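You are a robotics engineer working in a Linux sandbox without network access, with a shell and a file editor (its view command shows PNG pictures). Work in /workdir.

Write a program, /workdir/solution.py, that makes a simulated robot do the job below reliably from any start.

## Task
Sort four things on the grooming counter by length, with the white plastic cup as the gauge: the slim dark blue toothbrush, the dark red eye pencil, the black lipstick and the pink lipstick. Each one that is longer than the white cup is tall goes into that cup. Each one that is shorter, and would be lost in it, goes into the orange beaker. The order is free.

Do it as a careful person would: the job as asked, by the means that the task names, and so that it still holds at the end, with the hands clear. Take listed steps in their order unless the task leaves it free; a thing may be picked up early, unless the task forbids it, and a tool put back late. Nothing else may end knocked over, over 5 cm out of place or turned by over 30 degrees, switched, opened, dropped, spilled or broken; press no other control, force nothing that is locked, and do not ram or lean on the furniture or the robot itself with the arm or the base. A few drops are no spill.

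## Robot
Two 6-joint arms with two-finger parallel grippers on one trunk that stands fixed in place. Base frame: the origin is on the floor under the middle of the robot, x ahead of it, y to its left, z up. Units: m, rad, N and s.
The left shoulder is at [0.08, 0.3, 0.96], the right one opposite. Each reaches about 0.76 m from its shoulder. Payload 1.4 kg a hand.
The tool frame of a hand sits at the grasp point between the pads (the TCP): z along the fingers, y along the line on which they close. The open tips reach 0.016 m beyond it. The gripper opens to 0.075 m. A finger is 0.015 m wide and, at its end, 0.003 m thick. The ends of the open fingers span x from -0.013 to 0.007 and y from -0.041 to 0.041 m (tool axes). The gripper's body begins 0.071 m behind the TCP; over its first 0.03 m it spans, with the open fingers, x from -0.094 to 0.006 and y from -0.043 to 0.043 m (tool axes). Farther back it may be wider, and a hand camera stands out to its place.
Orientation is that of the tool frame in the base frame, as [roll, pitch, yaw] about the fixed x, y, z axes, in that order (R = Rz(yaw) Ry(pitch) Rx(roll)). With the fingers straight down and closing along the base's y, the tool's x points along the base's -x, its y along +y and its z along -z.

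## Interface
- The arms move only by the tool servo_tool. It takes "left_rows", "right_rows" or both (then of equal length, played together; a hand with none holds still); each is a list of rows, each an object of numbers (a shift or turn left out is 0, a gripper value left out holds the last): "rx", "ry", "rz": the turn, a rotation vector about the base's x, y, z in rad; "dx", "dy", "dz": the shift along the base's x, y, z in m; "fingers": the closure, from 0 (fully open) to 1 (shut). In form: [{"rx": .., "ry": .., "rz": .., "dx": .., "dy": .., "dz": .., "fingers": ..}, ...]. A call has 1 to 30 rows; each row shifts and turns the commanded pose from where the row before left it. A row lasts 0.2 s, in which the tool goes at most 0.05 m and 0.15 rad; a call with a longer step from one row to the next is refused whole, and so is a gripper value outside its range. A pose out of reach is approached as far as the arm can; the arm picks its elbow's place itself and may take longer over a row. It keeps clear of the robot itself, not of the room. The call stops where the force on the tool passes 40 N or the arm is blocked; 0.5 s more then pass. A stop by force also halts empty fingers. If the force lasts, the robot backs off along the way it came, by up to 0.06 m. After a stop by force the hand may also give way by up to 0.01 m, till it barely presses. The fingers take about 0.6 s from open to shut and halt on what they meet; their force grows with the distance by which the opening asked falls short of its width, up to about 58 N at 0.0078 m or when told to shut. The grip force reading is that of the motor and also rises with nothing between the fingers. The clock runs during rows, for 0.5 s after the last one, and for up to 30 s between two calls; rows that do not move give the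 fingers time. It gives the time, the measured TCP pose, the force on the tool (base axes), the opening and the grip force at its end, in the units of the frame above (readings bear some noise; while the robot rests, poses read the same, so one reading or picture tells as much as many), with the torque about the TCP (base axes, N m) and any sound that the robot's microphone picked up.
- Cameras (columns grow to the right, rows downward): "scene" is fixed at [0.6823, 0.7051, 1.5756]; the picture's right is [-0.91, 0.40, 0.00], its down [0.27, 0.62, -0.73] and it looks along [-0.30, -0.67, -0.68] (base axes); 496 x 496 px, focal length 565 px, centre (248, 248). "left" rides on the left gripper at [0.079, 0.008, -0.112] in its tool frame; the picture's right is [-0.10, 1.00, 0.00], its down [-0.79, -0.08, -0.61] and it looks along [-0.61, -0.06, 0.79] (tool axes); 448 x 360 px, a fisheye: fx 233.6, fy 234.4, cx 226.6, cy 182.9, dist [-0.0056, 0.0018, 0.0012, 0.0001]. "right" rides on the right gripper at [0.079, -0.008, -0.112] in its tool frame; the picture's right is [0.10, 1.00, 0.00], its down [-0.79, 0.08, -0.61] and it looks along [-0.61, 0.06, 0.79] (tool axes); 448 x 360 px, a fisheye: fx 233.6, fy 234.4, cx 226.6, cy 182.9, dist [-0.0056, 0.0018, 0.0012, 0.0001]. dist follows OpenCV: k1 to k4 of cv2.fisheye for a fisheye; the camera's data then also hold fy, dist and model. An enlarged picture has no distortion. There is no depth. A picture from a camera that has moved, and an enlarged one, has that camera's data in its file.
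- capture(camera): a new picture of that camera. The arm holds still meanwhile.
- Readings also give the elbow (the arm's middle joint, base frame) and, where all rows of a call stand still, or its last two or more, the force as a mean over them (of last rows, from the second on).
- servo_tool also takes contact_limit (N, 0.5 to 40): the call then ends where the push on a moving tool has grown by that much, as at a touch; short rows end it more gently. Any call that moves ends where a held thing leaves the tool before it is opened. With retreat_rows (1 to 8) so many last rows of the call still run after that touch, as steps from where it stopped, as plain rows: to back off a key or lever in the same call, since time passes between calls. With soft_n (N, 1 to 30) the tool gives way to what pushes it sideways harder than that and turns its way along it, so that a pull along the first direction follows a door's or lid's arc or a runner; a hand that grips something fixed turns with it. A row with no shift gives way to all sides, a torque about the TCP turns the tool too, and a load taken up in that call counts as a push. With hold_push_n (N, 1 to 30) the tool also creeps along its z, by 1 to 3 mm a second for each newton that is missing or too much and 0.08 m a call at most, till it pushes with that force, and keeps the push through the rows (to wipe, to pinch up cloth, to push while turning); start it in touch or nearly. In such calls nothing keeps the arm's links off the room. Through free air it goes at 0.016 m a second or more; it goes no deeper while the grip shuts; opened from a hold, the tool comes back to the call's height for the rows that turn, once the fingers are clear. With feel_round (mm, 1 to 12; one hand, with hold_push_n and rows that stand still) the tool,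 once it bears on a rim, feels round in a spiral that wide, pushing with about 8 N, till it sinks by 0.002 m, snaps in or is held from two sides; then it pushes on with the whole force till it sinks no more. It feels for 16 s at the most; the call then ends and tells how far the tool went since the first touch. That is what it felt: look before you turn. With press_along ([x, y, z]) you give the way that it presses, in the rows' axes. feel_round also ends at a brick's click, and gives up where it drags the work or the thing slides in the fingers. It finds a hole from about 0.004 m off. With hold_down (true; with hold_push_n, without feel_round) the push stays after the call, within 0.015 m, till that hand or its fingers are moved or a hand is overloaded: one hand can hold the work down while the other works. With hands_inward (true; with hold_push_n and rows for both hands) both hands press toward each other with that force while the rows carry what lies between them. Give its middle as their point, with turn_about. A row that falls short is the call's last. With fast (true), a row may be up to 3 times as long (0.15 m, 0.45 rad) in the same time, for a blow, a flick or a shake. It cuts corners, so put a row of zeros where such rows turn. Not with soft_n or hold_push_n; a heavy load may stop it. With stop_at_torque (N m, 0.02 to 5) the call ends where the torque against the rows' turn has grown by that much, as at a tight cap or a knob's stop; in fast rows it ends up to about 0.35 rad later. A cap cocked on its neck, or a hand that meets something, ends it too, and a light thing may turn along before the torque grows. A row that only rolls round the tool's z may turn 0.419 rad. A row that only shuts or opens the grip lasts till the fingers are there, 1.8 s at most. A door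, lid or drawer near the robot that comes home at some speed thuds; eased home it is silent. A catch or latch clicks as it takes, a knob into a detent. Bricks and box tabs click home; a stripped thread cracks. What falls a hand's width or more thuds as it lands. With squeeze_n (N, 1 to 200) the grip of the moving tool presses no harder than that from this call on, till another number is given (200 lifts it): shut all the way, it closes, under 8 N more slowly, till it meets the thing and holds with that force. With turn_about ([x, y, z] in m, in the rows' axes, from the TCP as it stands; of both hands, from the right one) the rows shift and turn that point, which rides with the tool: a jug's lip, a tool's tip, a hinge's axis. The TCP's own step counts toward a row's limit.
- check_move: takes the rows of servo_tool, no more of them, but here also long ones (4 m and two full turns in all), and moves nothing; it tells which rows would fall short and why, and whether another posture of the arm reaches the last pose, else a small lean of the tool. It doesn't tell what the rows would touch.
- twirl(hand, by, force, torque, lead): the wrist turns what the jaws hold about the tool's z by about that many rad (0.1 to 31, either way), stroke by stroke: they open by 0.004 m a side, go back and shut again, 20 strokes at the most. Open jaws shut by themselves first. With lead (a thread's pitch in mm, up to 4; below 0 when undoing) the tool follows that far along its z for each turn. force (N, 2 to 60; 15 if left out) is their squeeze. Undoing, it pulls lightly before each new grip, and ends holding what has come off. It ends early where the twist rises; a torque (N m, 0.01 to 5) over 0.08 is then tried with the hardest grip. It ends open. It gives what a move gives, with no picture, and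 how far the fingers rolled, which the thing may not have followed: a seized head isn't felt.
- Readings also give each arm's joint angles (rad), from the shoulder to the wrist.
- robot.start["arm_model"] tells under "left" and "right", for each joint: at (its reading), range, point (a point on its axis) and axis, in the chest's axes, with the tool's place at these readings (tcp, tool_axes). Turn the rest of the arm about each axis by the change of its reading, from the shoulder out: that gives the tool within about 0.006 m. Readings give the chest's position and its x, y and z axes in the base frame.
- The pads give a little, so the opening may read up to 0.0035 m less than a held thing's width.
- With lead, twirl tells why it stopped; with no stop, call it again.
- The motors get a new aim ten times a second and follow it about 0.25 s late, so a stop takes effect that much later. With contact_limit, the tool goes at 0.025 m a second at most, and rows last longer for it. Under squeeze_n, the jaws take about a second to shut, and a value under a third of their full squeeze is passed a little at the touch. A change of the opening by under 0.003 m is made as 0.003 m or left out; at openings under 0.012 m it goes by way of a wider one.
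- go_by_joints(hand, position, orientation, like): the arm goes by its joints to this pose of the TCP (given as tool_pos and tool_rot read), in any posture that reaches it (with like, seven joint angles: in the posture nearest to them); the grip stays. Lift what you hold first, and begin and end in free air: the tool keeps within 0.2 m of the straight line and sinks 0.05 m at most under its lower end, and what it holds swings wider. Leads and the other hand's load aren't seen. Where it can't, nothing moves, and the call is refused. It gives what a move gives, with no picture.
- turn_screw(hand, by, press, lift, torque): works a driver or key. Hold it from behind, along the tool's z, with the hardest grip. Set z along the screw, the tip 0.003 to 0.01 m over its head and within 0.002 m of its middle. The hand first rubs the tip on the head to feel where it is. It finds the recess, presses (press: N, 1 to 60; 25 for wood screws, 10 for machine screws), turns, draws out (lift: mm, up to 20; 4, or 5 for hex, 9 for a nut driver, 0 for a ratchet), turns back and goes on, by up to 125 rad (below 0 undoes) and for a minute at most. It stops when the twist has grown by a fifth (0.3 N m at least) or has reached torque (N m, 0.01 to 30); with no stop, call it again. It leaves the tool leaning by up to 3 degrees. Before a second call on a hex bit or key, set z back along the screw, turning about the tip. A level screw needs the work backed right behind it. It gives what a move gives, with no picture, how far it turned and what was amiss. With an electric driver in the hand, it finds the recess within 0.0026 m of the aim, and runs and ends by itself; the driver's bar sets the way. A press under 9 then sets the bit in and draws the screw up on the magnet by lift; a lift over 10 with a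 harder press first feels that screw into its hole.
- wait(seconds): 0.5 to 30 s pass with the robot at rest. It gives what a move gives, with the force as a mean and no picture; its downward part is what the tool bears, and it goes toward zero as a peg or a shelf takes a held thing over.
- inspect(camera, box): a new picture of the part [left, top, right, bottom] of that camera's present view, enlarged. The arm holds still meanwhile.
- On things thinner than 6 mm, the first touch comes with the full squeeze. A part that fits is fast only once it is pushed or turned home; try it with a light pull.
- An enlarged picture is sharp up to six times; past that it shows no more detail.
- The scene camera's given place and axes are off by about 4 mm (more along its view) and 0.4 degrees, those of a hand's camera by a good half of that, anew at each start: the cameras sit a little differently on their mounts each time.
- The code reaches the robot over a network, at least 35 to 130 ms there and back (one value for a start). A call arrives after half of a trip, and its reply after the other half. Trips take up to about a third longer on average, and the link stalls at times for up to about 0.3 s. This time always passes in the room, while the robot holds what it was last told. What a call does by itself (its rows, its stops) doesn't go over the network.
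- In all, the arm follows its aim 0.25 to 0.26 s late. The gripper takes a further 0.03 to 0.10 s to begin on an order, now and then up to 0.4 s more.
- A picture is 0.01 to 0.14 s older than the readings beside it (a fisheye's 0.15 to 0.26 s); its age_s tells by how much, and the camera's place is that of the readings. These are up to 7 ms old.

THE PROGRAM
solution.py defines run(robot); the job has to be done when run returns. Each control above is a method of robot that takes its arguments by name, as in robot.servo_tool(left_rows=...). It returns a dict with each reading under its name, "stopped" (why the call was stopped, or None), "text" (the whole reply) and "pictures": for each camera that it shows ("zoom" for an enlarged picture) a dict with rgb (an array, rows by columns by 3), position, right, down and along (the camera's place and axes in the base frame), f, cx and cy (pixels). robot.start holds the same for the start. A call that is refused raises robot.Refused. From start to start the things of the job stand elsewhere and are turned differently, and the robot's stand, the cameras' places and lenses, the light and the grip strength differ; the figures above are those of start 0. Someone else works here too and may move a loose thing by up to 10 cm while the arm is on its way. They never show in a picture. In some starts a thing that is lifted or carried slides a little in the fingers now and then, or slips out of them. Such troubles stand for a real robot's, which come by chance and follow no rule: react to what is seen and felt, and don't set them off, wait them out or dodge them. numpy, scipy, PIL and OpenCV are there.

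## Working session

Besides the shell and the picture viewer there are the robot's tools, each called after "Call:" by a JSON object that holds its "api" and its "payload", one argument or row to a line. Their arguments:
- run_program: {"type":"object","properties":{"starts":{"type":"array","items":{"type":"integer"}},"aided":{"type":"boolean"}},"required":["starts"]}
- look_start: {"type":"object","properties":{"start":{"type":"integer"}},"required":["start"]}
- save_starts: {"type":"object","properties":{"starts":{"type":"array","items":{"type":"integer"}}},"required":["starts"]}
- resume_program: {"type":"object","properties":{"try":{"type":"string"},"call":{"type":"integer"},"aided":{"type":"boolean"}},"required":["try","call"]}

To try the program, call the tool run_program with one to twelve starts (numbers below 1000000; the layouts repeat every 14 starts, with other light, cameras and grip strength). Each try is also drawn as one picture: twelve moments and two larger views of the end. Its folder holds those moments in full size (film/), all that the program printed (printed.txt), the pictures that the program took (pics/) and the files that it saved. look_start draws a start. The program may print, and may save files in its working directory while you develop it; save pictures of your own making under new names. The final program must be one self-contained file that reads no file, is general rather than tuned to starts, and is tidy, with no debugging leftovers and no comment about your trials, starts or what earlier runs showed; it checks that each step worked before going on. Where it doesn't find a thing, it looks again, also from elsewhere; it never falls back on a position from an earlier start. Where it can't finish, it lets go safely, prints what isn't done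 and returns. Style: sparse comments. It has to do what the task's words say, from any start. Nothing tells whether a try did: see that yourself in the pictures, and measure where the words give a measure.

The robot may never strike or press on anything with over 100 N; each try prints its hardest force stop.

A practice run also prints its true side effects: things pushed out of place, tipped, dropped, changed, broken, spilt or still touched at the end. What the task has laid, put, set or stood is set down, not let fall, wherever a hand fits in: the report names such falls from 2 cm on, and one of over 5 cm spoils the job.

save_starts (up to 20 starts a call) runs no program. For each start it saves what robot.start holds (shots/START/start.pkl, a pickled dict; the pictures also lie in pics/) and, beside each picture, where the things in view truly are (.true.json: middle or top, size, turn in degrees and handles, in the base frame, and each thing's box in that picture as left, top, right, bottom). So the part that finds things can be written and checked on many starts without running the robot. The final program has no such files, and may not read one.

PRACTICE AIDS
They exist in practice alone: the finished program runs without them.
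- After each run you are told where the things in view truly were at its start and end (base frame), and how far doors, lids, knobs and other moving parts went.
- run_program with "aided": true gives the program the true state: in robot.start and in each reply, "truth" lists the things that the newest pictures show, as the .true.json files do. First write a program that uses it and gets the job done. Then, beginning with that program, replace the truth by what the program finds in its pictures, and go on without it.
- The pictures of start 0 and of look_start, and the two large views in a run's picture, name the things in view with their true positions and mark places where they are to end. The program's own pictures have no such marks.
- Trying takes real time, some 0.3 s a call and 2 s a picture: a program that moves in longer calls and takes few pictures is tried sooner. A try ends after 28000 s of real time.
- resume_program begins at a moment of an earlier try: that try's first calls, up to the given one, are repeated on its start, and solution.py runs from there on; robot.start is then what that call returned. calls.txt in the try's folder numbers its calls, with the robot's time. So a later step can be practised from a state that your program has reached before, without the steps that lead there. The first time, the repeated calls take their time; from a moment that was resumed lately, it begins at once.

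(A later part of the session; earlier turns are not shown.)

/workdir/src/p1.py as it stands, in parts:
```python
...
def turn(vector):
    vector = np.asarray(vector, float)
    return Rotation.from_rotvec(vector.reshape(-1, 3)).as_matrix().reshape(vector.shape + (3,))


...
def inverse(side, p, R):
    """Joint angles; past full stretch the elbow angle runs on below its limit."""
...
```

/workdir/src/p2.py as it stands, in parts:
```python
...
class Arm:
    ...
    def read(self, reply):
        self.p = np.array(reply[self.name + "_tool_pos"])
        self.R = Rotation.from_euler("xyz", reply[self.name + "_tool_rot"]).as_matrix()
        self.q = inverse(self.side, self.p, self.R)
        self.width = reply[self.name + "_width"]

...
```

```bash
cd /workdir && cat src/p4.py
```

```text
# ---------------------------------------------------------------- planning

def tight(gap, wanted):
    """The cost of a gap narrower than wanted; it grows steeply near a touch."""
    return 2 * ramp(gap, wanted, 0) ** 2 + 1000 * np.maximum(0.0015 - gap, 0)


def stand_off(R):
    return 0.05 * Z - 0.035 * R[..., 2]


class Planner:
    """Costs and searches for one arm and one thing. A cost under GOOD is easy, one over LIMIT is not to be tried."""
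    GOOD, LIMIT = 5.0, 14.0
    # Foot in the vessel (x, y), drop, lean, heading, roll; foot over the rim (x, y), more lean there.
    INSERT = np.array([[-0.024, -0.024, 0.002, -0.4, -1.1, -0.8, -0.02, -0.02, -0.3],
                       [0.024, 0.024, 0.045, 0.8, 1.1, 0.8, 0.02, 0.02, 0.7]])

    def __init__(self, world, arm, thing=None):
        self.world, self.arm, self.thing, self.rng = world, arm, thing, world.rng
        self.other = next(a for a in world.arms if a is not arm)

    def bearing(self, point):
        offset = point - root(self.arm.side)
        return np.arctan2(offset[..., 1], offset[..., 0])

    def strain(self, q):
        q = q - self.arm.errors[:6]
        margin = np.minimum(q - JOINT_LOW, JOINT_HIGH - q)
        return (1.5 * ramp(margin, 0.3, 0) ** 2 + 150 * np.maximum(0.05 - margin, 0)).sum(-1)

    def crowding(self, centres, radii, wanted, skip):
        """The cost of balls coming near the things and the clutter; the last but one axis runs over the balls."""
        low = centres[..., 2] - radii - TOP
        ground = self.world.ground(centres)
        cost = np.minimum(tight(np.where(ground > 0, low - ground, 1).min(-1), wanted), 5)
        near = low.reshape(-1, low.shape[-1]).min(0) < 0.2
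        centres, radii = centres[..., near, :], np.broadcast_to(radii, near.shape)[near]
        for thing in self.world.things:
            if thing.known and thing not in skip and near.any():
                gap = (distance_to(thing, centres) - radii).min(-1)
                cost = cost + (np.minimum(tight(gap, wanted / 2), 6) if thing.place else tight(gap, wanted))
        return cost

    def posture(self, q, width, wanted=0.012, skip=None):
        centres = arm_balls(self.arm.side, q, width)
        floor = (centres[..., 2] - RADII - TOP)[..., BEHIND_TIPS].min(-1)
        apart = (norm(centres[..., -20:, None, :] - self.other.balls()[-28::3]) - col(RADII[-20:])).min((-1, -2)) - 0.06
        return (self.strain(q) + tight(floor, wanted) + tight(apart, 0.04)
                + self.crowding(centres, RADII, wanted, [self.thing] if skip is None else skip))

    def stick(self, foot, axis):
        """Centres of the balls that fill the thing."""
        r = self.thing.radius
        return foot[..., None, :] + axis[..., None, :] * col(np.linspace(r, self.thing.length - r, 12))

    def reversed(self, foot, axis):
        return foot + axis * self.thing.length, -axis

    def grasp_bounds(self, axis, anywhere=False):
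        """Angle of the fingers to the thing's lower end, turn about the thing, place along it, opening."""
        thing = self.thing
        along = (0.3 * thing.length, min(0.8 * thing.length, thing.grip[1])) if anywhere else thing.grip
        angles = ([1.05, -0.45], [2.35, 0.45]) if abs(unit(axis)[2]) < 0.3 else ([0.5, -1.4], [1.6, 1.4])
        return np.c_[angles, along, 2 * thing.radius + np.array([0.014, 0.026])]

    def grasp(self, foot, axis, params):
        """The tool's pose for a grasp, raised so that the fingertips end on the counter at the lowest."""
        angle, spin, along = params[..., 0], params[..., 1], params[..., 2]
        a, spot = unit(axis), foot + col(along) * axis
        toward = np.where(np.abs(a[..., 2:]) < 0.3, -Z, level(self.bearing(spot)))
        toward = apply(about(a, spin), unit(toward - col(dot(toward, a)) * a))
        z = col(np.sin(angle)) * toward - col(np.cos(angle)) * a
        x = -col(np.sin(angle)) * a - col(np.cos(angle)) * toward
        R = np.stack([x, np.cross(z, x), z], -1)
        p = spot - R @ [-0.001, 0, 0.003]
        tips = p[..., 2] + (R[..., 2, ::2] @ FINGER_TIP.T).min(-1) - np.abs(R[..., 2, 1]) * (self.thing.radius + 0.002)
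        sunk = np.maximum(TOP + (0 if self.thing.slim else 0.002) - tips, 0)
        return p - toward * col(sunk / np.maximum(-toward[..., 2], 0.5)), R

    def grasp_cost(self, foot, axis, params):
        p, R = self.grasp(foot, axis, params)
        away = col([0, 0.3, 0.6, 1])[:, None] * stand_off(R)
        cost = self.posture(inverse(self.arm.side, p + away, R), params[:, 3]).max(0)
        skip = [self.thing] + [self.thing.place] * isinstance(self.thing.place, Thing)
        cost += self.crowding(self.stick(foot + away[1:], axis), self.thing.radius, 0.006, skip).max(0)
        lying = np.abs(unit(axis)[..., 2]) < 0.3
        awkward = (params[:, 1] / 0.17) ** 2 + 1.5 * (params[:, 0] - 1.55) ** 2
        return cost + np.where(lying, awkward, 0.3 * params[:, 1] ** 2) + ramp(params[:, 3] - 2 * self.thing.radius, 0.026, 0.014)

    def insertion(self, vessel, foot, axis, params, shares):
        """Tool poses from over the rim (share 0) to the bottom (1); foot and axis are in the tool frame."""
        shares = col(shares)
        bottom = params[:, :2] @ [X, Y] + col(0.006 + params[:, 2]) * Z
        top = params[:, 6:8] @ [X, Y] + (vessel.size + 0.022) * Z
        pitch = np.arctan2(-axis[..., 0], -axis[..., 2]) - params[:, 3] - (1 - shares) * params[:, 8]
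        R = facing(self.bearing(vessel.foot) + params[:, 4] + 0 * pitch, pitch, params[:, 5])
        return vessel.foot + top + col(shares) * (bottom - top) - apply(R, foot), R

    def insertion_cost(self, vessel, foot, axis, params):
        thing = self.thing
        p, R = self.insertion(vessel, foot, axis, params, [0, 0.3, 0.6, 0.8, 1])
        stick = self.stick(p + apply(R, foot), apply(R, axis))
        cost = self.crowding(stick, thing.radius, 0.009, [thing]).max(0)
        p, R = np.concatenate([p, p[-1:] + 0.5 * stand_off(R[-1:])]), np.concatenate([R, R[-1:]])
        widths = 2 * thing.radius + col([0, 0, 0, 0, 0.012, 0.012])
        cost += self.posture(inverse(self.arm.side, p, R), widths, 0.01).max(0)
        upright = apply(R[-1], unit(axis))[:, 2]
        rest = 0.8 if thing.length > vessel.length else 1.0
        fall = params[:, 2] + np.maximum(upright - rest, 0) * thing.length / 2
        cost += fall / 0.01 + (fall / 0.015) ** 2 + 0.3 * norm(params[:, 3:6] - [0.2, 0, 0]) ** 2
        if rest == 1:
            to_come = any(t.place is not vessel and t.size < vessel.size and t is not thing for t in self.world.items)
            far_side = params[:, :2] @ level(self.bearing(vessel.foot))[:2]
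            cost += 15 * (1 - upright) + to_come * 2 * ramp(far_side, 0.018, 0)
        return cost

    def in_hand(self, foot, axis, grasp):
        p, R = self.grasp(foot, axis, grasp)
        return apply(flip(R), foot - p), apply(flip(R), axis)

    def best_insertion(self, vessel, foot, axis, seed=None):
        spread = 0.15 if seed is None else 0.05
        return minimise(lambda params: self.insertion_cost(vessel, foot, axis, params), *self.INSERT, self.rng,
                        seed, 150, 8, spread)

    def best_direct(self, vessel, foot, axis):
        """The best grasp that leads straight to an insertion: both sets of parameters in a row, and their cost."""
        def cost(params):
            return (self.grasp_cost(foot, axis, params[:, :4])
                    + self.insertion_cost(vessel, *self.in_hand(foot, axis, params[:, :4]), params[:, 4:]))

        bounds = self.grasp_bounds(axis)
        grasp, value = minimise(lambda params: self.grasp_cost(foot, axis, params), *bounds, self.rng, None, 80, 3)
        if value > self.LIMIT:
            return np.r_[grasp, self.INSERT.mean(0)], value + self.LIMIT
        seeds = self.rng.uniform(*np.c_[bounds, self.INSERT], (600, 13))
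        seeds[:, 4:] = self.INSERT.mean(0) + (seeds[:, 4:] - self.INSERT.mean(0)) * self.rng.random((600, 1))
        seeds[::2, 1:4] = grasp[1:]
        return minimise(cost, *np.c_[bounds, self.INSERT], self.rng, seeds, 200, 9)

    def moved(self, foot, axis, params):
        """The thing's pose with its middle carried to x, y and turned about the vertical."""
        axis, middle = apply(about(Z, params[:, 2]), axis), foot + axis * self.thing.length / 2
        return params[:, :2] @ [X, Y] + middle[2] * Z - axis * self.thing.length / 2, axis

    def best_relay(self, foot, axis, taker, angle, swapped):
        """The best way to lay the thing where the taker gets it at that angle: grasp, place, taker's grasp; cost."""
        thing = self.thing

        def cost(params):
            there = self.moved(foot, axis, params[:, 4:7])
            stick = self.stick(*there)
            inset = self.world.inset(stick)
            value = self.grasp_cost(foot, axis, params[:, :4]) + self.grasp_cost(*there, params[:, :4])
            value += taker.grasp_cost(*(self.reversed(*there) if swapped else there), params[:, 7:])
            value += self.crowding(stick, thing.radius, 0.025, [thing]) + tight(inset[:, 3:9].min(1) - 0.005, 0.02)
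            return value + 4 * (params[:, 7] - angle) ** 2 + 10 * np.abs(params[:, 2] - 0.45 * thing.length)

        bounds = np.c_[self.grasp_bounds(axis, True), [[0.42, -0.4, -np.pi], [0.65, 0.4, np.pi]], taker.grasp_bounds(axis)]
        grasp, value = minimise(lambda params: self.grasp_cost(foot, axis, params), *bounds[:, :4], self.rng, None, 80, 3)
        seeds = self.rng.uniform(*bounds, (1200, 11))
        seeds[:, [1, 8]] *= 0.3
        seeds[::2, :4] = grasp
        return (seeds[0], value + self.LIMIT) if value > self.LIMIT else minimise(cost, *bounds, self.rng, seeds, 200, 9)

    def route(self, p, R, width):
        """Poses that lead to this one clear of everything: up and in from here, across, and down; and their cost."""
        side, world = self.arm.side, self.world
        ends = [self.arm.tool(), (p, R)]
        held = self.thing if self.thing and self.thing.place is self.arm else None
        first, last = (inverse(side, *end) for end in ends)

        def joints(params):
            raised = [inverse(side, end[0] + col(params[:, k]) * Z - col(params[:, k + 2]) * level(self.bearing(end[0])), end[1])
                      for k, end in enumerate(ends)]
            middle = (raised[0] + raised[1]) / 2 + params[:, 4:] @ np.eye(6)[1:4]
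            knots = np.stack([first + 0 * middle, raised[0], middle, raised[1], last + 0 * middle])
            steps = np.r_[np.arange(1, 4) / 3, 1 + np.arange(1, 15) / 7, 3 + np.arange(1, 4) / 3]
            return np.einsum("sk,knj->snj", resample(np.eye(5), np.arange(5), steps), knots)

        def cost(params):
            q = joints(params)
            tool, axes = forward(side, q)[:2]
            each = self.posture(q, width, 0.03, [held])
            low = tool[..., 2] - 0.016
            if held:
                stick = self.stick(tool + axes @ world.in_hand[0], axes @ world.in_hand[1])
                low = stick[..., 2].min(-1) - held.radius
                each += self.crowding(stick, held.radius, 0.03, [held]) + tight(low - TOP, 0.02)
                each += 3 * ramp(world.inset(stick.mean(-2)), 0.05, -0.02) + 4 * (low - TOP)
            else:
                each += 1.5 * ramp(low, TOP + 0.12, TOP + 0.03)
            return each.mean(0) + 0.3 * each.max(0) + norm(np.diff(tool, axis=0)).sum(0)

        seeds = np.c_[self.rng.uniform(0, [0.12, 0.12, 0.06, 0.06], (60, 4)), np.zeros((60, 3))]
        low, high = [0, 0, -0.06, -0.06, -0.5, -0.5, -0.5], [0.18, 0.18, 0.15, 0.15, 0.5, 0.5, 0.5]
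        params, value = minimise(cost, low, high, self.rng, seeds, 40, 5, 0.12)
        return forward(side, joints(params[None])[:, 0])[:2], value


@dataclass
class Plan:
    """A grasp of the thing (by its other end if swapped), then an insertion or else a new place on the counter."""
    planner: Planner
    swapped: bool
    params: np.ndarray
    cost: float
    direct: bool

    def pose(self):
        thing = self.planner.thing
        return self.planner.reversed(thing.foot, thing.axis) if self.swapped else (thing.foot, thing.axis)


def choose_plan(world, thing, vessel, may_relay):
    """The cheapest plan; a thing with a head or a point goes in with that upward unless there is no other way."""
    planners = [Planner(world, arm, thing) for arm in world.arms]
    lying = thing.lies
    ends = [(False, (thing.foot, thing.axis))] + [(True, planners[0].reversed(thing.foot, thing.axis))] * lying
    plans = [Plan(planner, swapped, *planner.best_direct(vessel, *pose), True)
             for planner in planners for swapped, pose in ends if not (swapped and thing.slim and may_relay)]
    best = min(plans, key=lambda plan: plan.cost)
    if best.cost < Planner.GOOD + 2 or not (lying and may_relay):
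        return best
    takers = []
    for planner in planners:
        for angle in (1.25, 1.55):
            axis = -np.sin(angle) * X - np.cos(angle) * Z
            foot = 0.012 * Z - thing.grip[1] * axis
            takers.append((planner.best_insertion(vessel, foot, axis)[1] + 1.5 * (angle - 1.55) ** 2, planner, angle))
    extra, taker, angle = min(takers, key=lambda entry: entry[0])
    relays = [Plan(planner, swapped, *planner.best_relay(*pose, taker, angle, swapped), False)
              for planner in planners for swapped, pose in ends]
    relay = min(relays, key=lambda plan: plan.cost)
    return relay if relay.cost + extra + 1 < best.cost or best.cost > Planner.LIMIT else best
```

```bash
cd /workdir && cat src/p5.py; cat dev/hook.py dev/sub.py; ls runs runs/006_start0 | head -120
```

```text
# ---------------------------------------------------------------- the job

class Job:
    def __init__(self, robot):
        self.robot, self.world = robot, World(robot)
        self.rng = self.world.rng
        self.tries = {thing: 0 for thing in self.world.items}
        self.relays = dict(self.tries)

    def vessel_for(self, thing):
        return self.world.cup if thing.size > self.world.cup.size else self.world.beaker

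    def undone(self):
        return [thing for thing in self.world.items if thing.place is not self.vessel_for(thing)]

    # ---- looking

    def look(self, arms, focus=None, wide=()):
        """Updates the model from the scene camera, an enlargement of the focus, and these arms' cameras."""
        views = [View(self.robot.capture(camera="scene")["pictures"]["scene"], self.world)]
        if focus is not None:
            half = 0.11 / views[0].pixel(focus)
            spot = np.clip(views[0].project(focus), half, views[0].shape - half)
            box = np.r_[spot - half, spot + half].tolist()
            views.append(View(self.robot.inspect(camera="scene", box=box)["pictures"]["zoom"], self.world))
        views += [View(self.robot.capture(camera=arm.name)["pictures"][arm.name], self.world, arm) for arm in arms]
        self.world.update(views, wide)
        return views

    def look_from_elsewhere(self, spot, wide):
        """Takes a hand's camera to a new place that looks steeply down on the spot."""
        options = []
        for arm in self.world.arms:
            planner = Planner(self.world, arm)
            wish = self.rng.normal(0, 0.3, 3) - Z

            def pose(params):
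                return params[:, :3], facing(planner.bearing(params[:, :3]) + params[:, 3], params[:, 4], params[:, 5])

            def cost(params):
                p, R = pose(params)
                ray = spot - p - R @ [0.079, 0, -0.112]
                aim = dot(unit(ray), R @ unit(np.array([-0.25, 0, 1])))
                return (planner.posture(inverse(arm.side, p, R), OPENING, 0.05) + 30 * ramp(aim, 0.97, 0)
                        + 4 * (1 - unit(ray) @ unit(wish)) + 5 * norm(ray))

            params, value = minimise(cost, [0.3, -0.5, 1.02, -0.6, -0.1, -1.7], [0.7, 0.5, 1.2, 0.6, 1.2, 1.7], self.rng, None, 150)
            options.append((value + self.rng.random(), arm, *(part[0] for part in pose(params[None]))))
        _, arm, p, R = min(options, key=lambda option: option[0])
        if self.travel(Planner(self.world, arm), p, R):
            self.look([arm], spot, wide)
        self.park(arm)

    def find(self, things):
        """Looks for these things from several places until each is seen."""
        for _ in range(4):
            missing = [thing for thing in things if not thing.seen]
            if not missing:
                return True
            spot = missing[0].middle if missing[0].known else self.rng.uniform([0.5, -0.35, TOP], [0.7, 0.35, TOP])
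            self.look_from_elsewhere(spot, missing)
            things = missing
        return all(thing.seen for thing in things)

    # ---- moving

    def travel(self, planner, p, R, exact=False):
        arm = planner.arm
        path, cost = planner.route(p, R, arm.width)
        return cost < Planner.LIMIT and arm.glide(*path, 0.018 if planner.thing and planner.thing.place is arm else 0.025, exact)

    def park(self, arm):
        """Takes the arm to where its camera sees the counter and it hides nothing."""
        p, R = np.array([0.35, 0.24 * arm.side, 1.1]), facing(-0.35 * arm.side, 0.6)
        for _ in range(3):
            if norm(arm.tool()[0] - p) < 0.03 or self.travel(Planner(self.world, arm), p, R):
                break
            arm.shift(0.6 * stand_off(arm.tool()[1]))
        if arm.width < OPENING - 0.004 and arm.tool()[0][2] > 1.0:
            arm.open_to(OPENING)

    def holds(self, arm, thing):
        return 0.3 * thing.radius < arm.width < 2 * thing.radius + 0.006

    def let_go(self, arm, thing, place):
        arm.open_to(2 * thing.radius + 0.012)
        if thing.place is arm:
            p, R = arm.tool()
            self.world.put(thing, p + R @ self.world.in_hand[0], R @ self.world.in_hand[1], place)
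        arm.shift(stand_off(arm.tool()[1]))

    def touch_down(self, arm, p, R):
        """Lowers the tool to a pose that should just touch the counter, and on until it does."""
        for depth in (0.003, 0.006):
            if not arm.glide(p - depth * Z, R, 0.004, exact=False):
                return False
            if arm.tool()[0][2] > p[2] - depth + 0.0015:
                break
        return True

    # ---- the steps

    def pick(self, plan):
        """True if the thing is held, False if that failed, None if the plan no longer fits what is seen."""
        planner, world = plan.planner, self.world
        arm, thing, grasp = planner.arm, planner.thing, plan.params[:4]
        p, R = planner.grasp(*plan.pose(), grasp)
        before = [t.middle for t in world.things]
        if not self.travel(planner, p + stand_off(R), R):
            return False
        self.look([arm], thing.middle)
        if not thing.seen:
            return False
        if max(norm(t.middle - was) for t, was in zip(world.things, before)) > 0.02:
            return None
        p, R = planner.grasp(*plan.pose(), grasp)
        arm.open_to(grasp[3])
        hover = 0.008 * Z * thing.lies
        if not arm.glide(p + hover + col([0.7, 0.35, 0]) * stand_off(R), R, 0.008):
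            return False
        if thing.lies and not self.touch_down(arm, p, R):
            return False
        arm.shut()
        if not self.holds(arm, thing):
            return False
        world.hold(thing, arm)
        arm.shift(0.012 * Z, 0.005)
        arm.shift(stand_off(R), 0.008)
        if not self.holds(arm, thing):
            return False
        self.look([arm], arm.tool()[0])
        return thing.seen

    def insert(self, plan, vessel):
        planner, world = plan.planner, self.world
        arm, thing, params = planner.arm, planner.thing, plan.params[4:]
        for attempt in range(6):
            foot, axis = planner.reversed(*world.in_hand) if plan.swapped else world.in_hand
            params, cost = planner.best_insertion(vessel, foot, axis, params)
            if cost > Planner.GOOD:
                params, cost = min((params, cost), planner.best_insertion(vessel, foot, axis), key=lambda r: r[1])
            if cost > Planner.LIMIT + 6:
                return False
            p, R = (part[:, 0] for part in planner.insertion(vessel, foot, axis, params[None], np.linspace(0, 1, 9)))
            here = arm.tool()
            if attempt and vessel.seen and norm(p[0] - here[0]) < 0.02 and norm(rotvec(R[0] @ here[1].T)) < 0.25:
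                break
            if not self.travel(planner, p[0], R[0]) or not self.holds(arm, thing):
                return False
            self.look(world.arms, (vessel.middle + arm.tool()[0]) / 2)
        else:
            return False
        if not (arm.glide(p[0], R[0], 0.008) and arm.glide(p, R, 0.008) and self.holds(arm, thing)):
            return False
        self.let_go(arm, thing, vessel)
        return True

    def relay(self, plan):
        """Lays the thing down at the plan's new place."""
        planner = plan.planner
        arm, thing = planner.arm, planner.thing
        foot, axis = planner.moved(*plan.lay_from, plan.params[None, 4:7])
        p, R = planner.grasp(foot[0], axis[0], plan.params[:4])
        if not (self.travel(planner, p + 0.6 * stand_off(R), R) and self.holds(arm, thing)):
            return False
        if not (arm.glide(p + col([0.5, 0.25, 0]) * stand_off(R) + 0.008 * Z, R, 0.008) and arm.glide(p, R, 0.004, False)):
            return False
        self.let_go(arm, thing, None)
        return True

    def sort(self, thing):
        """One attempt to move the thing on toward its vessel."""
        world, vessel = self.world, self.vessel_for(thing)
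        plan = choose_plan(world, thing, vessel, self.relays[thing] < 3)
        if plan.cost > Planner.LIMIT + 6:
            self.tries[thing] += 2
            return
        arm = plan.planner.arm
        self.park(plan.planner.other)
        plan.lay_from = [part.copy() for part in plan.pose()]
        held = self.pick(plan)
        if held is None:
            return
        self.relays[thing] += not plan.direct
        done = held and (self.insert(plan, vessel) if plan.direct else self.relay(plan))
        self.tries[thing] += not done
        if not done:
            self.let_go(arm, thing, None)
        self.park(arm)
        self.look(world.arms, thing.middle, [thing])
        self.find([thing])

    def work(self):
        world = self.world
        for arm in world.arms:
            arm.shift(0.08 * Z - 0.02 * X, 0.025)
            self.park(arm)
        world.map_counter(self.look(world.arms, wide=world.things))
        self.find(world.things)
        for _ in range(24):
            ready = [thing for thing in self.undone() if thing.known and self.tries[thing] < 5]
            if not (ready and world.cup.known and world.beaker.known):
                break
            self.sort(min(ready, key=lambda thing: (self.tries[thing] // 2, round(thing.length, 2))))

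    def finish(self):
        for arm in self.world.arms:
            self.park(arm)
        for thing in self.undone():
            print(f"Not done: the {thing.name} is not in the {self.vessel_for(thing).name}.")


def run(robot):
    job = Job(robot)
    job.work()
    job.finish()


# DEV HOOK
import pickle, time, traceback
np.set_printoptions(precision=1, suppress=True, linewidth=200)
_run = run
_S = {'n': 0, 'log': [], 'clock': 0}
def _say(*a): print('[%d %.0fs]' % (len(_S['log']), _S['clock']), *a, file=_S['f'], flush=True)
def _desc(t):
    if not t.known: return t.name[:3] + ' ?'
    a = unit(t.axis)
    return '%s%s%s@%s el%.0f az%.0f x%.2f' % (t.name[:3], '' if t.seen else '?', '' if t.place is None else '<' + t.place.name[:3] + '>', np.round(t.middle * 1e3).astype(int), np.degrees(np.arcsin(a[2])), np.degrees(np.arctan2(a[1], a[0])), norm(t.axis))
def _draw(v, w):
    z = 1
    im = v.rgb[:, :, ::-1].copy()
    for t in w.things:
        if not t.known: continue
        for part in t.parts:
            P = outline(part, t.foot, t.axis, v.eye, 8, 8 if t.wall else 2)[0]; U = v.project(P)
            for p, ok in zip(U, v.visible(P, U, t)):
                if abs(p).max() < 2000: cv2.circle(im, tuple(int(round(x)) for x in p), 1, ((0, 255, 0) if t.seen else (0, 0, 255)) if ok else (255, 200, 0), -1)
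    for a in w.arms:
        p, R = a.tool()
        for side in (1, -1):
            for x, z_ in FINGER_TIP:
                u = v.project(p + R @ [x, side * a.width / 2, z_])
                if abs(u).max() < 2000: cv2.circle(im, tuple(int(round(x)) for x in u), 1, (0, 255, 255), -1)
    return cv2.copyMakeBorder(im, 0, 496 - im.shape[0], 0, 0, 0)
def _wrap(cls, name, after):
    f = getattr(cls, name) if cls else globals()[name]
    def g(*a, **k):
        t = time.process_time(); r = f(*a, **k); after(r, time.process_time() - t, *a, **k); return r
    setattr(cls, name, g) if cls else globals().__setitem__(name, g)
def _looked(views, dt, job, arms, focus=None, wide=()):
    w = job.world; now = {t: (t.middle, t.seen, t.place) for t in w.things}; old = _S.get('old', {})
    ch = [t for t in w.things if t not in old or norm(now[t][0] - old[t][0]) > .003 or now[t][2] is not old[t][2] or t in wide or (not t.seen and t.place is None)]
    _S['old'] = now; _S['n'] += 1
    txt = ''
    for t in w.items:
        if isinstance(t.place, Arm):
            f, a = w.in_hand; u = unit(a); txt = ' inhand a=%.0f s=%.0f y=%.1f w=%.1f' % (np.degrees(np.arctan2(-u[0], -u[2])), -f @ u * 1e3, (f - (f @ u) * u)[1] * 1e3, t.place.width * 1e3)
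    _say('look%d %.1fs' % (_S['n'], dt), '; '.join(_desc(t) + ' sc%.2f' % w.score(views, t, t.foot, t.axis) for t in ch) + txt)
    cv2.imwrite('look%02d.jpg' % _S['n'], np.hstack([_draw(v, w) for v in views]))
def _planned(pl, dt, world, thing, *a):
    P = pl.params; s = f"{pl.planner.arm.name} {'D' if pl.direct else 'R'}{'s' if pl.swapped else ''} c={pl.cost:.1f} a={np.degrees(P[0]):.0f} spin={np.degrees(P[1]):.0f} s={P[2]*1e3:.0f} "
    _say('PLAN %.1fs' % dt, thing.name, s + (f"drop={P[6]*1e3:.0f} lean={np.degrees(P[7]):.0f}" if pl.direct else f"to={P[4:6]*1e3} turn={np.degrees(P[6]):.0f}"))
def _glided(r, dt, arm, p, R, *a, **k):
    p = np.reshape(p, (-1, 3))[-1]; _say('  glide', arm.name[0], np.round(p * 1e3).astype(int), 'err', (arm.tool()[0] - p) * 1e3, '' if r else 'STOPPED ' + str(_S['last'].get('stopped')), 'F', _S['last'].get(arm.name + '_wrist_force'))
_wrap(Job, 'look', _looked); _wrap(None, 'choose_plan', _planned); _wrap(Arm, 'glide', _glided)
_wrap(View, '__init__', lambda r, dt, v, pic, *a: setattr(v, 'rgb', pic['rgb']))
_wrap(Arm, 'shut', lambda r, dt, a: _say('  shut w=%.1f f=%s' % (a.width * 1e3, _S['last'].get(a.name + '_grip_force')), np.round(a.tool()[0] * 1e3, 1)))
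_wrap(Planner, 'route', lambda r, dt, *a: r[1] > 3 and _say('  route cost %.1f' % r[1]))
_wrap(Planner, 'best_insertion', lambda r, dt, pl, *a: pl.thing.place is pl.arm and _say('  insertion c=%.1f drop=%.0f lean=%.0f foot=%s' % (r[1], r[0][2] * 1e3, np.degrees(r[0][3]), r[0][:2] * 1e3)))
for _n in ('pick', 'insert', 'relay', 'look_from_elsewhere'): _wrap(Job, _n, lambda r, dt, *a, _n=_n: _say(_n.upper(), r))
_wrap(World, 'map_counter', lambda r, dt, w, v: (_say('edge', w.edge * 1e3), cv2.imwrite('clutter.png', cv2.resize((w.clutter * 1000).astype(np.uint8), None, fx=4, fy=4, interpolation=0))))
class _Robot:
    def __init__(s, r): s.r = r; s.start = r.start; s.Refused = r.Refused
    def __getattr__(s, name):
        def f(**k):
            rep = getattr(s.r, name)(**k); _S['log'].append((name, k, {a: b for a, b in rep.items() if a != 'text'}))
            if 'clock' in rep: _S['clock'] = rep['clock']; _S['last'] = rep
            if rep.get('stopped') or any('sound' in a for a in rep): _say('REPLY', rep['stopped'], {a: b for a, b in rep.items() if 'sound' in a})
            return rep
        return f
def run(robot):
    _S['f'] = open('trace.txt', 'w')
    try: _run(_Robot(robot))
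    except Exception: print(traceback.format_exc()[-900:]); _say(traceback.format_exc())
    pickle.dump((robot.start, _S['log']), open('log.pkl', 'wb'))
    print('calls', len(_S['log']), 'clock', _S['clock'], 'cpu %.0f' % time.process_time())
def sub(f,a,b):
    f='/workdir/src/'+f+'.py' if '/' not in f else f
    s=open(f).read();assert s.count(a)==1,(f,a,s.count(a));open(f,'w').write(s.replace(a,b))
def between(f,a,b,new):
    f='/workdir/src/'+f+'.py' if '/' not in f else f
    s=open(f).read();assert s.count(a)==1,(f,a,s.count(a));i=s.index(a);j=s.index(b,i+1) if b else len(s);open(f,'w').write(s[:i]+new+s[j:])
runs:
002_start0
002_start3
003_start3
004_start0
004_start1
004_start11
004_start12
004_start2
004_start7
004_start8
004_start9
005_start4
005_start5
006_start0

runs/006_start0:
calls.txt
clutter.png
film
film.png
log.pkl
look01.jpg
look02.jpg
look03.jpg
look04.jpg
look05.jpg
look06.jpg
look07.jpg
look08.jpg
look09.jpg
look10.jpg
look11.jpg
look12.jpg
look13.jpg
look14.jpg
look15.jpg
look16.jpg
look17.jpg
look18.jpg
look19.jpg
look20.jpg
look21.jpg
look22.jpg
look23.jpg
look24.jpg
look25.jpg
pics
printed.txt
solution.py
trace.txt
```

```bash
cd /workdir && grep -v glide runs/006_start0/trace.txt | cut -c1-220
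```

```text
[7 12s] look1 4.6s whi@[642 172 899] el90 az-93 x1.03 sc0.59; ora@[629 -59 891] el90 az-26 x1.03 sc0.90; pin@[538  11 886] el90 az137 x1.01 sc0.94; bla@[ 607 -182  886] el90 az134 x1.01 sc0.90; eye@[ 497 -169  854] el0 a
[7 12s] edge [455.8   1. ]
[7 12s] PLAN 2.0s pink lipstick right D c=1.3 a=43 spin=-35 s=60 drop=2 lean=-2
[11 24s] look2 0.6s 
[16 35s]   shut w=20.9 f=17.3 [534.4  10.3 908.7]
[21 40s] look3 0.6s pin<rig>@[514  12 975] el89 az-102 x1.00 sc0.90 inhand a=42 s=57 y=-0.3 w=20.9
[21 40s] PICK True
[21 40s]   insertion c=1.1 drop=2 lean=-3 foot=[13.9  5.8]
[26 46s] look4 1.0s pin<rig>@[622 -79 994] el75 az-156 x1.01 sc0.91 inhand a=43 s=57 y=-0.0 w=20.9
[26 46s]   insertion c=1.0 drop=2 lean=-3 foot=[14.3  5.7]
[32 60s] INSERT True
[38 67s] look5 1.8s pin<ora>@[640 -52 893] el84 az-10 x1.01 sc0.71
[38 67s] PLAN 1.9s black lipstick right D c=1.7 a=46 spin=-9 s=63 drop=9 lean=6
[42 76s] look6 0.7s 
[47 89s]   shut w=20.9 f=16.3 [ 605.3 -179.7  915.4]
[52 95s] look7 1.1s bla<rig>@[ 580 -183  971] el89 az82 x1.01 sc0.91 inhand a=46 s=63 y=0.3 w=20.9
[52 95s] PICK True
[52 95s]   insertion c=1.1 drop=4 lean=6 foot=[-15.7  -1.7]
[57 101s] look8 1.2s bla<rig>@[627 -78 994] el86 az-155 x1.01 sc0.90 inhand a=46 s=63 y=0.5 w=20.9
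[57 101s]   insertion c=1.2 drop=5 lean=6 foot=[-15.1  -2.6]
[63 116s] INSERT True
[69 122s] look9 2.4s bla<whi>@[640 160 892] el69 az142 x1.01 sc0.51
[69 122s] PLAN 2.5s black lipstick left D c=17.1 a=58 spin=61 s=59 drop=26 lean=2
[73 134s] look10 0.6s eye?@[ 497 -168  854] el0 az-121 x1.03 sc0.00
[73 134s] PICK False
[82 148s] look11 2.3s bla<ora>@[617 -62 891] el85 az-110 x1.01 sc0.28
[82 148s] PLAN 8.5s eye pencil right Rs c=3.6 a=115 spin=-2 s=58 to=[478.2  25.9] turn=30
[86 164s] look12 0.7s 
[91 179s]   shut w=7.0 f=34.8 [ 487.  -174.4  866.9]
[96 184s] look13 1.0s eye<rig>@[ 488 -180  942] el-0 az-122 x1.03 sc0.80 inhand a=-66 s=77 y=-0.2 w=7.0
[96 184s] PICK True
[102 200s] RELAY True
[108 208s] look14 2.7s eye@[483  26 854] el0 az-92 x1.03 sc0.86
[108 208s] PLAN 2.2s eye pencil left D c=2.8 a=109 spin=7 s=106 drop=3 lean=22
[112 220s] look15 0.7s 
[116 230s]   shut w=6.7 f=43.8 [479.5 -14.3 869.7]
[121 236s] look16 1.0s eye<lef>@[476  35 942] el-0 az-91 x1.04 sc0.84 inhand a=109 s=108 y=0.0 w=6.7
[121 236s] PICK True
[121 236s]   insertion c=1.6 drop=2 lean=25 foot=[-17.7   7.2]
[127 247s] look17 1.5s eye<lef>@[ 679  161 1025] el54 az-5 x1.04 sc0.82 inhand a=108 s=109 y=1.0 w=6.7
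[127 247s]   insertion c=1.4 drop=2 lean=24 foot=[-17.8   2.9]
[131 261s] INSERT True
[137 267s] look18 3.4s eye<whi>@[652 168 912] el57 az-5 x1.04 sc0.81
[137 267s] PLAN 4.5s toothbrush left Rs c=0.4 a=101 spin=-1 s=76 to=[489.3 394.8] turn=48
[141 281s] look19 0.6s 
[147 296s]   shut w=9.3 f=18.9 [489.2 340.9 866.9]
[152 302s] look20 1.0s too<lef>@[504 348 951] el-4 az-148 x1.03 sc0.83 inhand a=-83 s=117 y=0.9 w=9.3
[152 302s] PICK True
[157 318s] RELAY True
[164 328s] look21 3.0s too@[491 392 855] el0 az-102 x1.03 sc0.69
[164 328s] PLAN 1.4s toothbrush left D c=3.2 a=73 spin=1 s=125 drop=2 lean=-13
[169 341s] look22 0.6s 
[175 356s]   shut w=9.6 f=26.0 [480.6 360.9 867. ]
[180 362s] look23 0.9s too<lef>@[486 385 955] el-1 az-102 x1.04 sc0.84 inhand a=74 s=132 y=-0.2 w=9.6
[180 362s] PICK True
[180 362s]   insertion c=2.5 drop=2 lean=-16 foot=[ 5.7 18.4]
[186 377s] look24 1.3s too<lef>@[ 604  162 1045] el58 az-155 x1.04 sc0.76 inhand a=73 s=133 y=0.8 w=9.6
[186 377s]   insertion c=2.5 drop=2 lean=-17 foot=[ 7.6 17.9]
[194 394s] INSERT True
[200 401s] look25 2.5s too<whi>@[613 184 949] el68 az123 x1.05 sc0.46
```

View /workdir/runs/006_start0/film.png

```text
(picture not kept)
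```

```bash
cd /workdir && cat dev/t14.py; grep glide runs/006_start0/trace.txt | cut -c1-120 | head -90
```

```text
import sys,pickle,glob
exec(''.join(open(f).read() for f in sorted(glob.glob('src/p1.py'))))
np.set_printoptions(precision=1,suppress=True,linewidth=200)
start,log=pickle.load(open(sys.argv[1]+'/log.pkl','rb'))
def meas(r,h): return np.array(r[h+'_tool_pos']),Rotation.from_euler('xyz',r[h+'_tool_rot']).as_matrix()
for h,s in (('right',-1),('left',1)):
    p,R=np.array([.4,.3*s,.89]),facing(0,0);q0=inverse(s,*meas(start,h));print(h,(inverse(s,p,R)-q0)*1e3);n=0
    for i,(name,k,rep) in enumerate(log):
        if name!='servo_tool' or h+'_rows' not in k: continue
        c0=inverse(s,p,R)
        for r in k[h+'_rows']:
            p=p+[r.get(a,0) for a in('dx','dy','dz')];R=turn([r.get(a,0) for a in('rx','ry','rz')])@R
        q=inverse(s,*meas(rep,h));c=inverse(s,p,R)
        if h=='right' and 7<i<66: print(i+1,len(k[h+'_rows']),'dcmd',np.round((c-c0)*1e3).astype(int),'dq',np.round((q-q0)*1e3).astype(int),'lag',np.round((c-q)*1e3).astype(int))
        q0=q
[1 2s]   glide l [377 298 968] err [-0.4 -0.4 -0.7]  F [3.7, -0.1, 0.0]
[2 6s]   glide l [ 350  240 1100] err [-1.5  2.   2.6]  F [-2.3, 1.7, -6.3]
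[3 8s]   glide r [ 378 -298  967] err [-0.4 -0.3  0.1]  F [0.9, -0.1, -0.7]
[4 12s]   glide r [ 350 -240 1100] err [ 1.1 -0.2 -1.7]  F [-0.8, -0.8, -1.7]
[8 24s]   glide r [511  12 988] err [-1.9  0.5  1.8]  F [-5.5, -4.0, -2.9]
[15 32s]   glide r [535  11 912] err [ 0.6  0.1 -3.1]  F [1.8, 1.5, -0.5]
[17 37s]   glide r [534  10 921] err [-0.5 -0.4 -1.5]  F [-0.3, 0.2, -2.9]
[18 40s]   glide r [510  11 995] err [1.6 0.3 1. ]  F [0.0, -0.3, -1.8]
[22 46s]   glide r [ 614  -82 1009] err [ 0.1 -0.2  3.2]  F [-5.3, -2.1, -1.3]
[28 50s]   glide r [ 614  -83 1009] err [-0.9 -0.9 -0.6]  F [1.5, 0.3, -2.0]
[30 56s]   glide r [638 -55 915] err [ 0.3 -0.9  0.4]  F [-6.5, -2.6, -0.9]
[32 60s]   glide r [615 -63 990] err [ 2.2 -1.9 -1.6]  F [-1.0, -1.0, -1.9]
[33 65s]   glide r [ 350 -240 1100] err [-1.2  0.4  1.4]  F [1.8, 1.5, 0.8]
[39 76s]   glide r [ 579 -182  989] err [1.9 0.6 0.5]  F [-3.6, -1.0, -1.0]
[46 86s]   glide r [ 604 -181  915] err [0.2 1.3 0.1]  F [1.9, 1.9, -0.6]
[48 91s]   glide r [ 605 -180  927] err [-1.  -1.4 -4.4]  F [-0.7, 0.0, -2.8]
[49 95s]   glide r [ 579 -183  997] err [ 0.7 -0.8  1.4]  F [0.0, -0.9, -2.1]
[53 101s]   glide r [ 625  -79 1018] err [ 0.8 -0.1  3.1]  F [-7.3, -3.1, -3.3]
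[60 107s]   glide r [ 624  -78 1017] err [-0.5 -0.1 10.2]  F [2.4, 0.7, 0.0]
[61 112s]   glide r [620 -60 923] err [ 2.  -1.8 -0.4]  F [-5.8, -2.3, -1.4]
[63 116s]   glide r [600 -67 999] err [ 0.8 -1.8  1. ]  F [-8.9, -4.7, -4.9]
[64 120s]   glide r [ 350 -240 1100] err [-0.5  0.3 -1.2]  F [2.2, 0.5, 1.8]
[70 134s]   glide l [606 145 981] err [ 3.2 -1.3 -1.5]  F [-6.7, 3.3, -1.9]
[75 139s]   glide l [ 584  122 1046] err [-1.4  1.3 -3. ]  F [-4.3, 4.2, -2.2]
[77 147s]   glide l [ 350  240 1100] err [ 0.9 -0.8  2.7]  F [2.4, -1.3, 2.3]
[83 164s]   glide r [ 483 -188  949] err [ 1.1 -1.  -1.8]  F [-1.4, -0.5, 0.2]
[89 174s]   glide r [ 492 -176  876] err [ 0.9 -0.4  0.3]  F [0.6, -1.4, 1.9]
[90 176s]   glide r [ 492 -176  865] err [-0.7 -0.6  2.9]  F [0.1, 0.4, 3.4]
[92 181s]   glide r [ 487 -174  879] err [ 4.3 -1.8 -3.8]  F [0.6, 0.0, -3.2]
[93 184s]   glide r [ 483 -188  957] err [-0.2 -0.1 -0.4]  F [0.0, 1.3, -2.5]
[97 191s]   glide r [477   7 917] err [ 0.9 -0.3 -1.1]  F [6.4, 4.6, 1.2]
[99 194s]   glide r [478  16 876] err [-0.4 -1.2  0.4]  F [-6.7, -5.0, -0.5]
[100 196s]   glide r [478  16 868] err [ 2.3 -0.   0.8]  F [-0.9, -0.5, 1.9]
[102 200s]   glide r [480   3 950] err [-3.6 -0.9  0.9]  F [-6.5, -4.1, -2.3]
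[103 206s]   glide r [ 350 -240 1100] err [-0.5  1.7 -0.4]  F [2.4, 1.2, 2.5]
[109 220s]   glide l [476  -3 951] err [ 0.6  0.9 -1.3]  F [-7.7, 4.5, -3.0]
[114 226s]   glide l [480 -14 876] err [1.8 1.7 0.4]  F [0.0, 0.6, 1.3]
[115 228s]   glide l [480 -14 865] err [1.5 1.6 6.2]  F [5.6, -3.4, 6.7]
[117 232s]   glide l [480 -14 882] err [0.5 0.  0.4]  F [-3.1, 2.5, -2.4]
[118 236s]   glide l [476  -3 965] err [-2.7 -2.7 -6.3]  F [-3.3, 2.2, -0.2]
[123 247s]   glide l [ 693  160 1067] err [-0.9 -1.2 -0.2]  F [-1.4, -0.2, 0.6]
[128 252s]   glide l [ 698  151 1065] err [-0.2 -1.9  1.2]  F [-5.4, 1.7, -1.2]
[129 257s]   glide l [656 169 963] err [ 0.2 -0.4  0.6]  F [0.5, -2.0, 2.1]
[131 261s]   glide l [ 622  177 1017] err [-0.4 -1.  -3. ]  F [4.6, -0.7, -1.9]
[132 266s]   glide l [ 350  240 1100] err [-1.5 -1.   4. ]  F [-1.3, 0.0, -3.7]
[138 281s]   glide l [487 334 952] err [ 2.1 -0.3 -1.2]  F [-4.7, 0.6, -1.1]
[145 292s]   glide l [493 337 875] err [-0.6 -0.1  0.4]  F [-0.5, -0.9, -1.4]
[146 294s]   glide l [493 337 864] err [-0.6 -0.2  3.1]  F [1.8, -0.2, 4.2]
[148 298s]   glide l [489 341 879] err [ 0.8 -1.5 -5.5]  F [0.2, 1.2, -2.6]
[149 302s]   glide l [484 337 958] err [ 1.4 -1.5  3.7]  F [1.6, 1.0, -0.2]
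[153 309s]   glide l [484 373 918] err [ 0.8 -0.2 -3.9]  F [5.9, 1.1, 0.4]
[154 312s]   glide l [485 376 875] err [ 0.1 -1.6  1.6]  F [0.3, -0.7, 2.1]
[155 313s]   glide l [485 376 867] err [-1.2 -1.3  2.9]  F [-2.1, -2.0, 2.2]
[157 318s]   glide l [481 369 952] err [ 0.5  2.  -0.9]  F [-10.5, -1.6, -3.0]
[159 326s]   glide l [ 350  240 1100] err [ 3.5 -0.2  1.8]  F [-2.7, 1.0, -2.5]
[166 341s]   glide l [481 350 951] err [-2.4 -1.7 -0.5]  F [-4.8, -0.7, -0.7]
[173 351s]   glide l [484 360 876] err [-0.1 -0.4 -0.9]  F [4.7, -1.3, -0.2]
[174 353s]   glide l [484 360 865] err [-0.7  0.3  2.3]  F [1.3, -0.1, 2.1]
[176 358s]   glide l [481 361 879] err [ 1.5 -0.5 -1.7]  F [1.2, 0.4, -1.7]
[177 362s]   glide l [479 351 961] err [ 0.  -0.1  3.9]  F [-4.4, 1.2, -1.8]
[182 377s]   glide l [ 575  156 1078] err [-0.  -1.  -7.2]  F [-4.2, 0.9, 1.4]
[189 383s]   glide l [ 563  158 1074] err [-0.   0.8 -1.4]  F [-0.6, -0.5, -2.5]
[192 390s]   glide l [596 163 977] err [-0.6 -1.  -2.6]  F [-0.4, -0.4, -3.3]
[194 394s]   glide l [ 561  165 1024] err [1.9 0.  4.7]  F [3.7, -0.9, -0.9]
[195 399s]   glide l [ 350  240 1100] err [-0.   0.8  3.2]  F [0.5, -1.6, 0.0]
```

```bash
cd /workdir && cat > dev/t14.py <<'E'
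import sys,pickle,glob
exec(''.join(open(f).read() for f in sorted(glob.glob('src/p1.py'))))
np.set_printoptions(precision=1,suppress=True,linewidth=200)
start,log=pickle.load(open(sys.argv[1]+'/log.pkl','rb'))
def meas(r,h): return np.array(r[h+'_tool_pos']),Rotation.from_euler('xyz',r[h+'_tool_rot']).as_matrix()
I=lambda v:' '.join('%5d'%x for x in np.round(v*1e3))
for h,s in (('right',-1),('left',1)):
    p,R=meas(start,h);q0=inverse(s,*meas(start,h));n=0
    for i,(name,k,rep) in enumerate(log):
        if name!='servo_tool' or h+'_rows' not in k: continue
        c0=inverse(s,p,R)
        for r in k[h+'_rows']:
            p=p+[r.get(a,0) for a in('dx','dy','dz')];R=turn([r.get(a,0) for a in('rx','ry','rz')])@R
        q=inverse(s,*meas(rep,h));c=inverse(s,p,R)
        if h==sys.argv[2] and int(sys.argv[3])<i<int(sys.argv[4]): print('%3d %2d'%(i+1,len(k[h+'_rows'])),'dq',I(q-q0),'| lag',I(c-q),'|',I(p-meas(rep,h)[0]),'| q3 %.2f'%q[2])
        q0=q
E
python3 dev/t14.py runs/006_start0 right 0 104
```

```text
  3  7 dq     0  -118  -155   280     1     0 | lag     0   -17    -1    -2    -1     0 |     1     0     5 | q3 1.47
  4 16 dq   170  -560   132  -191   -92  -137 | lag    -1    13   -15     1   -11   -11 |     3     2     1 | q3 1.61
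  8 20 dq   535   937  -697  -271   538   783 | lag    -2    15   -13     9     2    -4 |     1    -1    -5 | q3 0.91
 12  2 dq     0     0     0     1     1    -1 | lag    -3    15   -13     8     1    -4 |     2    -1    -5 | q3 0.91
 13 15 dq   -35    68   172  -252    -2   -23 | lag    -2    15     2    -4    -5    -4 |     0     0    -9 | q3 1.08
 14  3 dq     5     8   -10    11    -6     1 | lag     1     8    -5     1    -5    -6 |     0     1    -3 | q3 1.07
 15  3 dq    -6    -2     9   -14     1    -1 | lag    -3   -21    10    -8    -7    -6 |     1    -1     9 | q3 1.08
 16  3 dq    -1    -4     7     0    -1    -2 | lag    -2   -17     3    -8    -5    -4 |     2     1     9 | q3 1.09
 17  6 dq     4    -7   -29    37    -1    -2 | lag     2   -12   -27    15     4    -1 |     2     2    15 | q3 1.06
 18 15 dq    28   -56  -211   276    12    32 | lag     3    -9   -28    18     9     6 |     0     0    13 | q3 0.85
 22 18 dq  -318  -166   400  -639  -409  -547 | lag    -2     9    -2    -6    -6    -8 |     2     0    -3 | q3 1.25
 27  3 dq     8    -1    29   -22    18     9 | lag     5   -17     3   -10     8     2 |    -1     2    10 | q3 1.28
 28  3 dq     4    -3   -11    16    11     0 | lag     2   -14   -14    -2     2     2 |     1     1    15 | q3 1.26
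 29 20 dq    23   353  -363   190     5    31 | lag     2    18   -22    15    -2     4 |     0     2    -5 | q3 0.90
 30  3 dq    -1    20   -30    33   -13     3 | lag     3    13    -9     2    -2     3 |     0     2    -5 | q3 0.87
 31  2 dq     1    -1     0    -1     3     2 | lag     2    14    -9     4    -6     1 |     0     2    -5 | q3 0.87
 32 11 dq    -1  -115   -84   197     1     2 | lag     5   -15    -5     7     6     2 |    -2     1    10 | q3 0.79
 33 20 dq  -250 -1031   792   444  -187  -245 | lag    -2   -11     9     4    -5    -7 |    -3    -1    -1 | q3 1.58
 34  2 dq     0    -8     9     0    -1    -2 | lag    -3    -3     0     5    -4    -6 |    -1    -1     0 | q3 1.59
 39 17 dq    86   683  -221  -669   238   287 | lag     0    15   -13    -4     0    -5 |     4     1    -2 | q3 1.37
 43  2 dq     0     8   -15     2     3     0 | lag     0     7     2    -6    -3    -5 |     1     0    -4 | q3 1.35
 44 16 dq    -4   118   126  -232    -3    -6 | lag    -4    17     1    -3    -6    -6 |     0    -2    -9 | q3 1.48
 45  3 dq    -2    11   -21    16    -1    -1 | lag    -6    14   -10    -2    -8    -7 |     3    -1    -3 | q3 1.46
 46  3 dq    -2    -2     4   -14    -1     0 | lag    -6   -10     6   -15    -9    -7 |     2    -2     5 | q3 1.46
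 47  3 dq    -4     0     2    -8   -11    -3 | lag    -1   -10     5    -7     2    -4 |     1    -1     5 | q3 1.46
 48  6 dq     4    -5   -30    46     3    -4 | lag     4   -16   -13     4     8     1 |     2     2    13 | q3 1.43
 49 15 dq     7  -135   -94   228     7    12 | lag     4   -13   -11     3     7     6 |     1     1    11 | q3 1.34
 53 16 dq   137   329  -583   187   -22     2 | lag     0    17   -17    12    -3    -8 |     1     0    -5 | q3 0.76
 58  3 dq    15    12   -22    31    22     2 | lag     2    18   -15     1     2     2 |     2     2    -5 | q3 0.73
 59  3 dq    -5     7    19   -25    -3     0 | lag    -4    12   -14     0    -5     2 |     3     0    -2 | q3 0.75
 60  4 dq     4    -4   -57    43    -1     1 | lag     0   -11     6   -13    -4     0 |     0     1     6 | q3 0.70
 61 20 dq    24   148    70   -61    -1    39 | lag     2    23   -20    11    -3    -1 |     0     2    -8 | q3 0.77
 62  2 dq     0     1    -2     1     0     0 | lag     2    22   -19    10    -4    -1 |     0     2    -8 | q3 0.76
 63 11 dq     5   -37  -248   285     8     6 | lag     2    17    -6     2     2    -2 |     1     1    -8 | q3 0.52
 64 20 dq  -263 -1128  1078   158  -236  -339 | lag    -7    -6    11     3    -9   -12 |    -2    -1    -2 | q3 1.59
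 65  2 dq    -1    -1     1     3    -4    -4 | lag    -5    -5    10     0    -5    -8 |    -2    -1    -2 | q3 1.59
 83 18 dq    54   660  -193  -207  -174  -608 | lag     0    16     1    -5    -3     0 |     1     1    -7 | q3 1.40
 87  2 dq     1     6     6    -4    -1     2 | lag    -1    10    -5    -2    -2    -2 |     2     0    -3 | q3 1.41
 88 14 dq    23    65   159  -248    -5    14 | lag     1    16     4    -9     5     4 |     0     0    -7 | q3 1.57
 89  3 dq     3     9     4   -10     8     6 | lag     0    15     3    -5     4     5 |    -1    -1    -7 | q3 1.57
 90  6 dq    -5     9    20   -23    -2     2 | lag    -3    19     8   -17    -3     3 |     0    -1   -10 | q3 1.59
 91  3 dq     2    -2     4     8   -13    12 | lag    -5    21     4   -25    10    -9 |     4    -3    -9 | q3 1.60
 92  6 dq     4    -4   -30    26    15   -11 | lag     0   -14    -9     5     4    -9 |     3     0     8 | q3 1.57
 93 16 dq   -27   -93  -187   284    -3   -22 | lag    -7    -8   -18    12   -10   -10 |     2    -1     9 | q3 1.38
 97 20 dq   378   429  -550   160   -54  -149 | lag    -1   -13     2    -2    -8   -10 |     0     1     6 | q3 0.83
 98  9 dq    12     7   140  -156     6    15 | lag     0    19    -4    -1     1     1 |     0     0    -8 | q3 0.97
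 99  3 dq     2     9    -9     7     0     1 | lag     0    20   -22     9     2     1 |     1     0    -4 | q3 0.96
100  5 dq    -1     8    18   -34     0     0 | lag     0    15     4    -5     3     1 |    -1    -1    -9 | q3 0.98
101  2 dq     0     0    -1   -11     4    -1 | lag     0    15     4     6    -1     1 |    -3    -2    -9 | q3 0.98
102 12 dq   -26   -15  -306   338    -7   -22 | lag    -7    23   -22    14   -10   -12 |     2    -1    -5 | q3 0.67
103 27 dq  -417 -1084   916  -125   225   767 | lag   -10   -10    13    -2     0   -10 |    -2    -4    -1 | q3 1.59
104  2 dq     1    -3     3    -1     4    -1 | lag   -11    -7    10     0    -4    -9 |    -1    -3    -1 | q3 1.59
```

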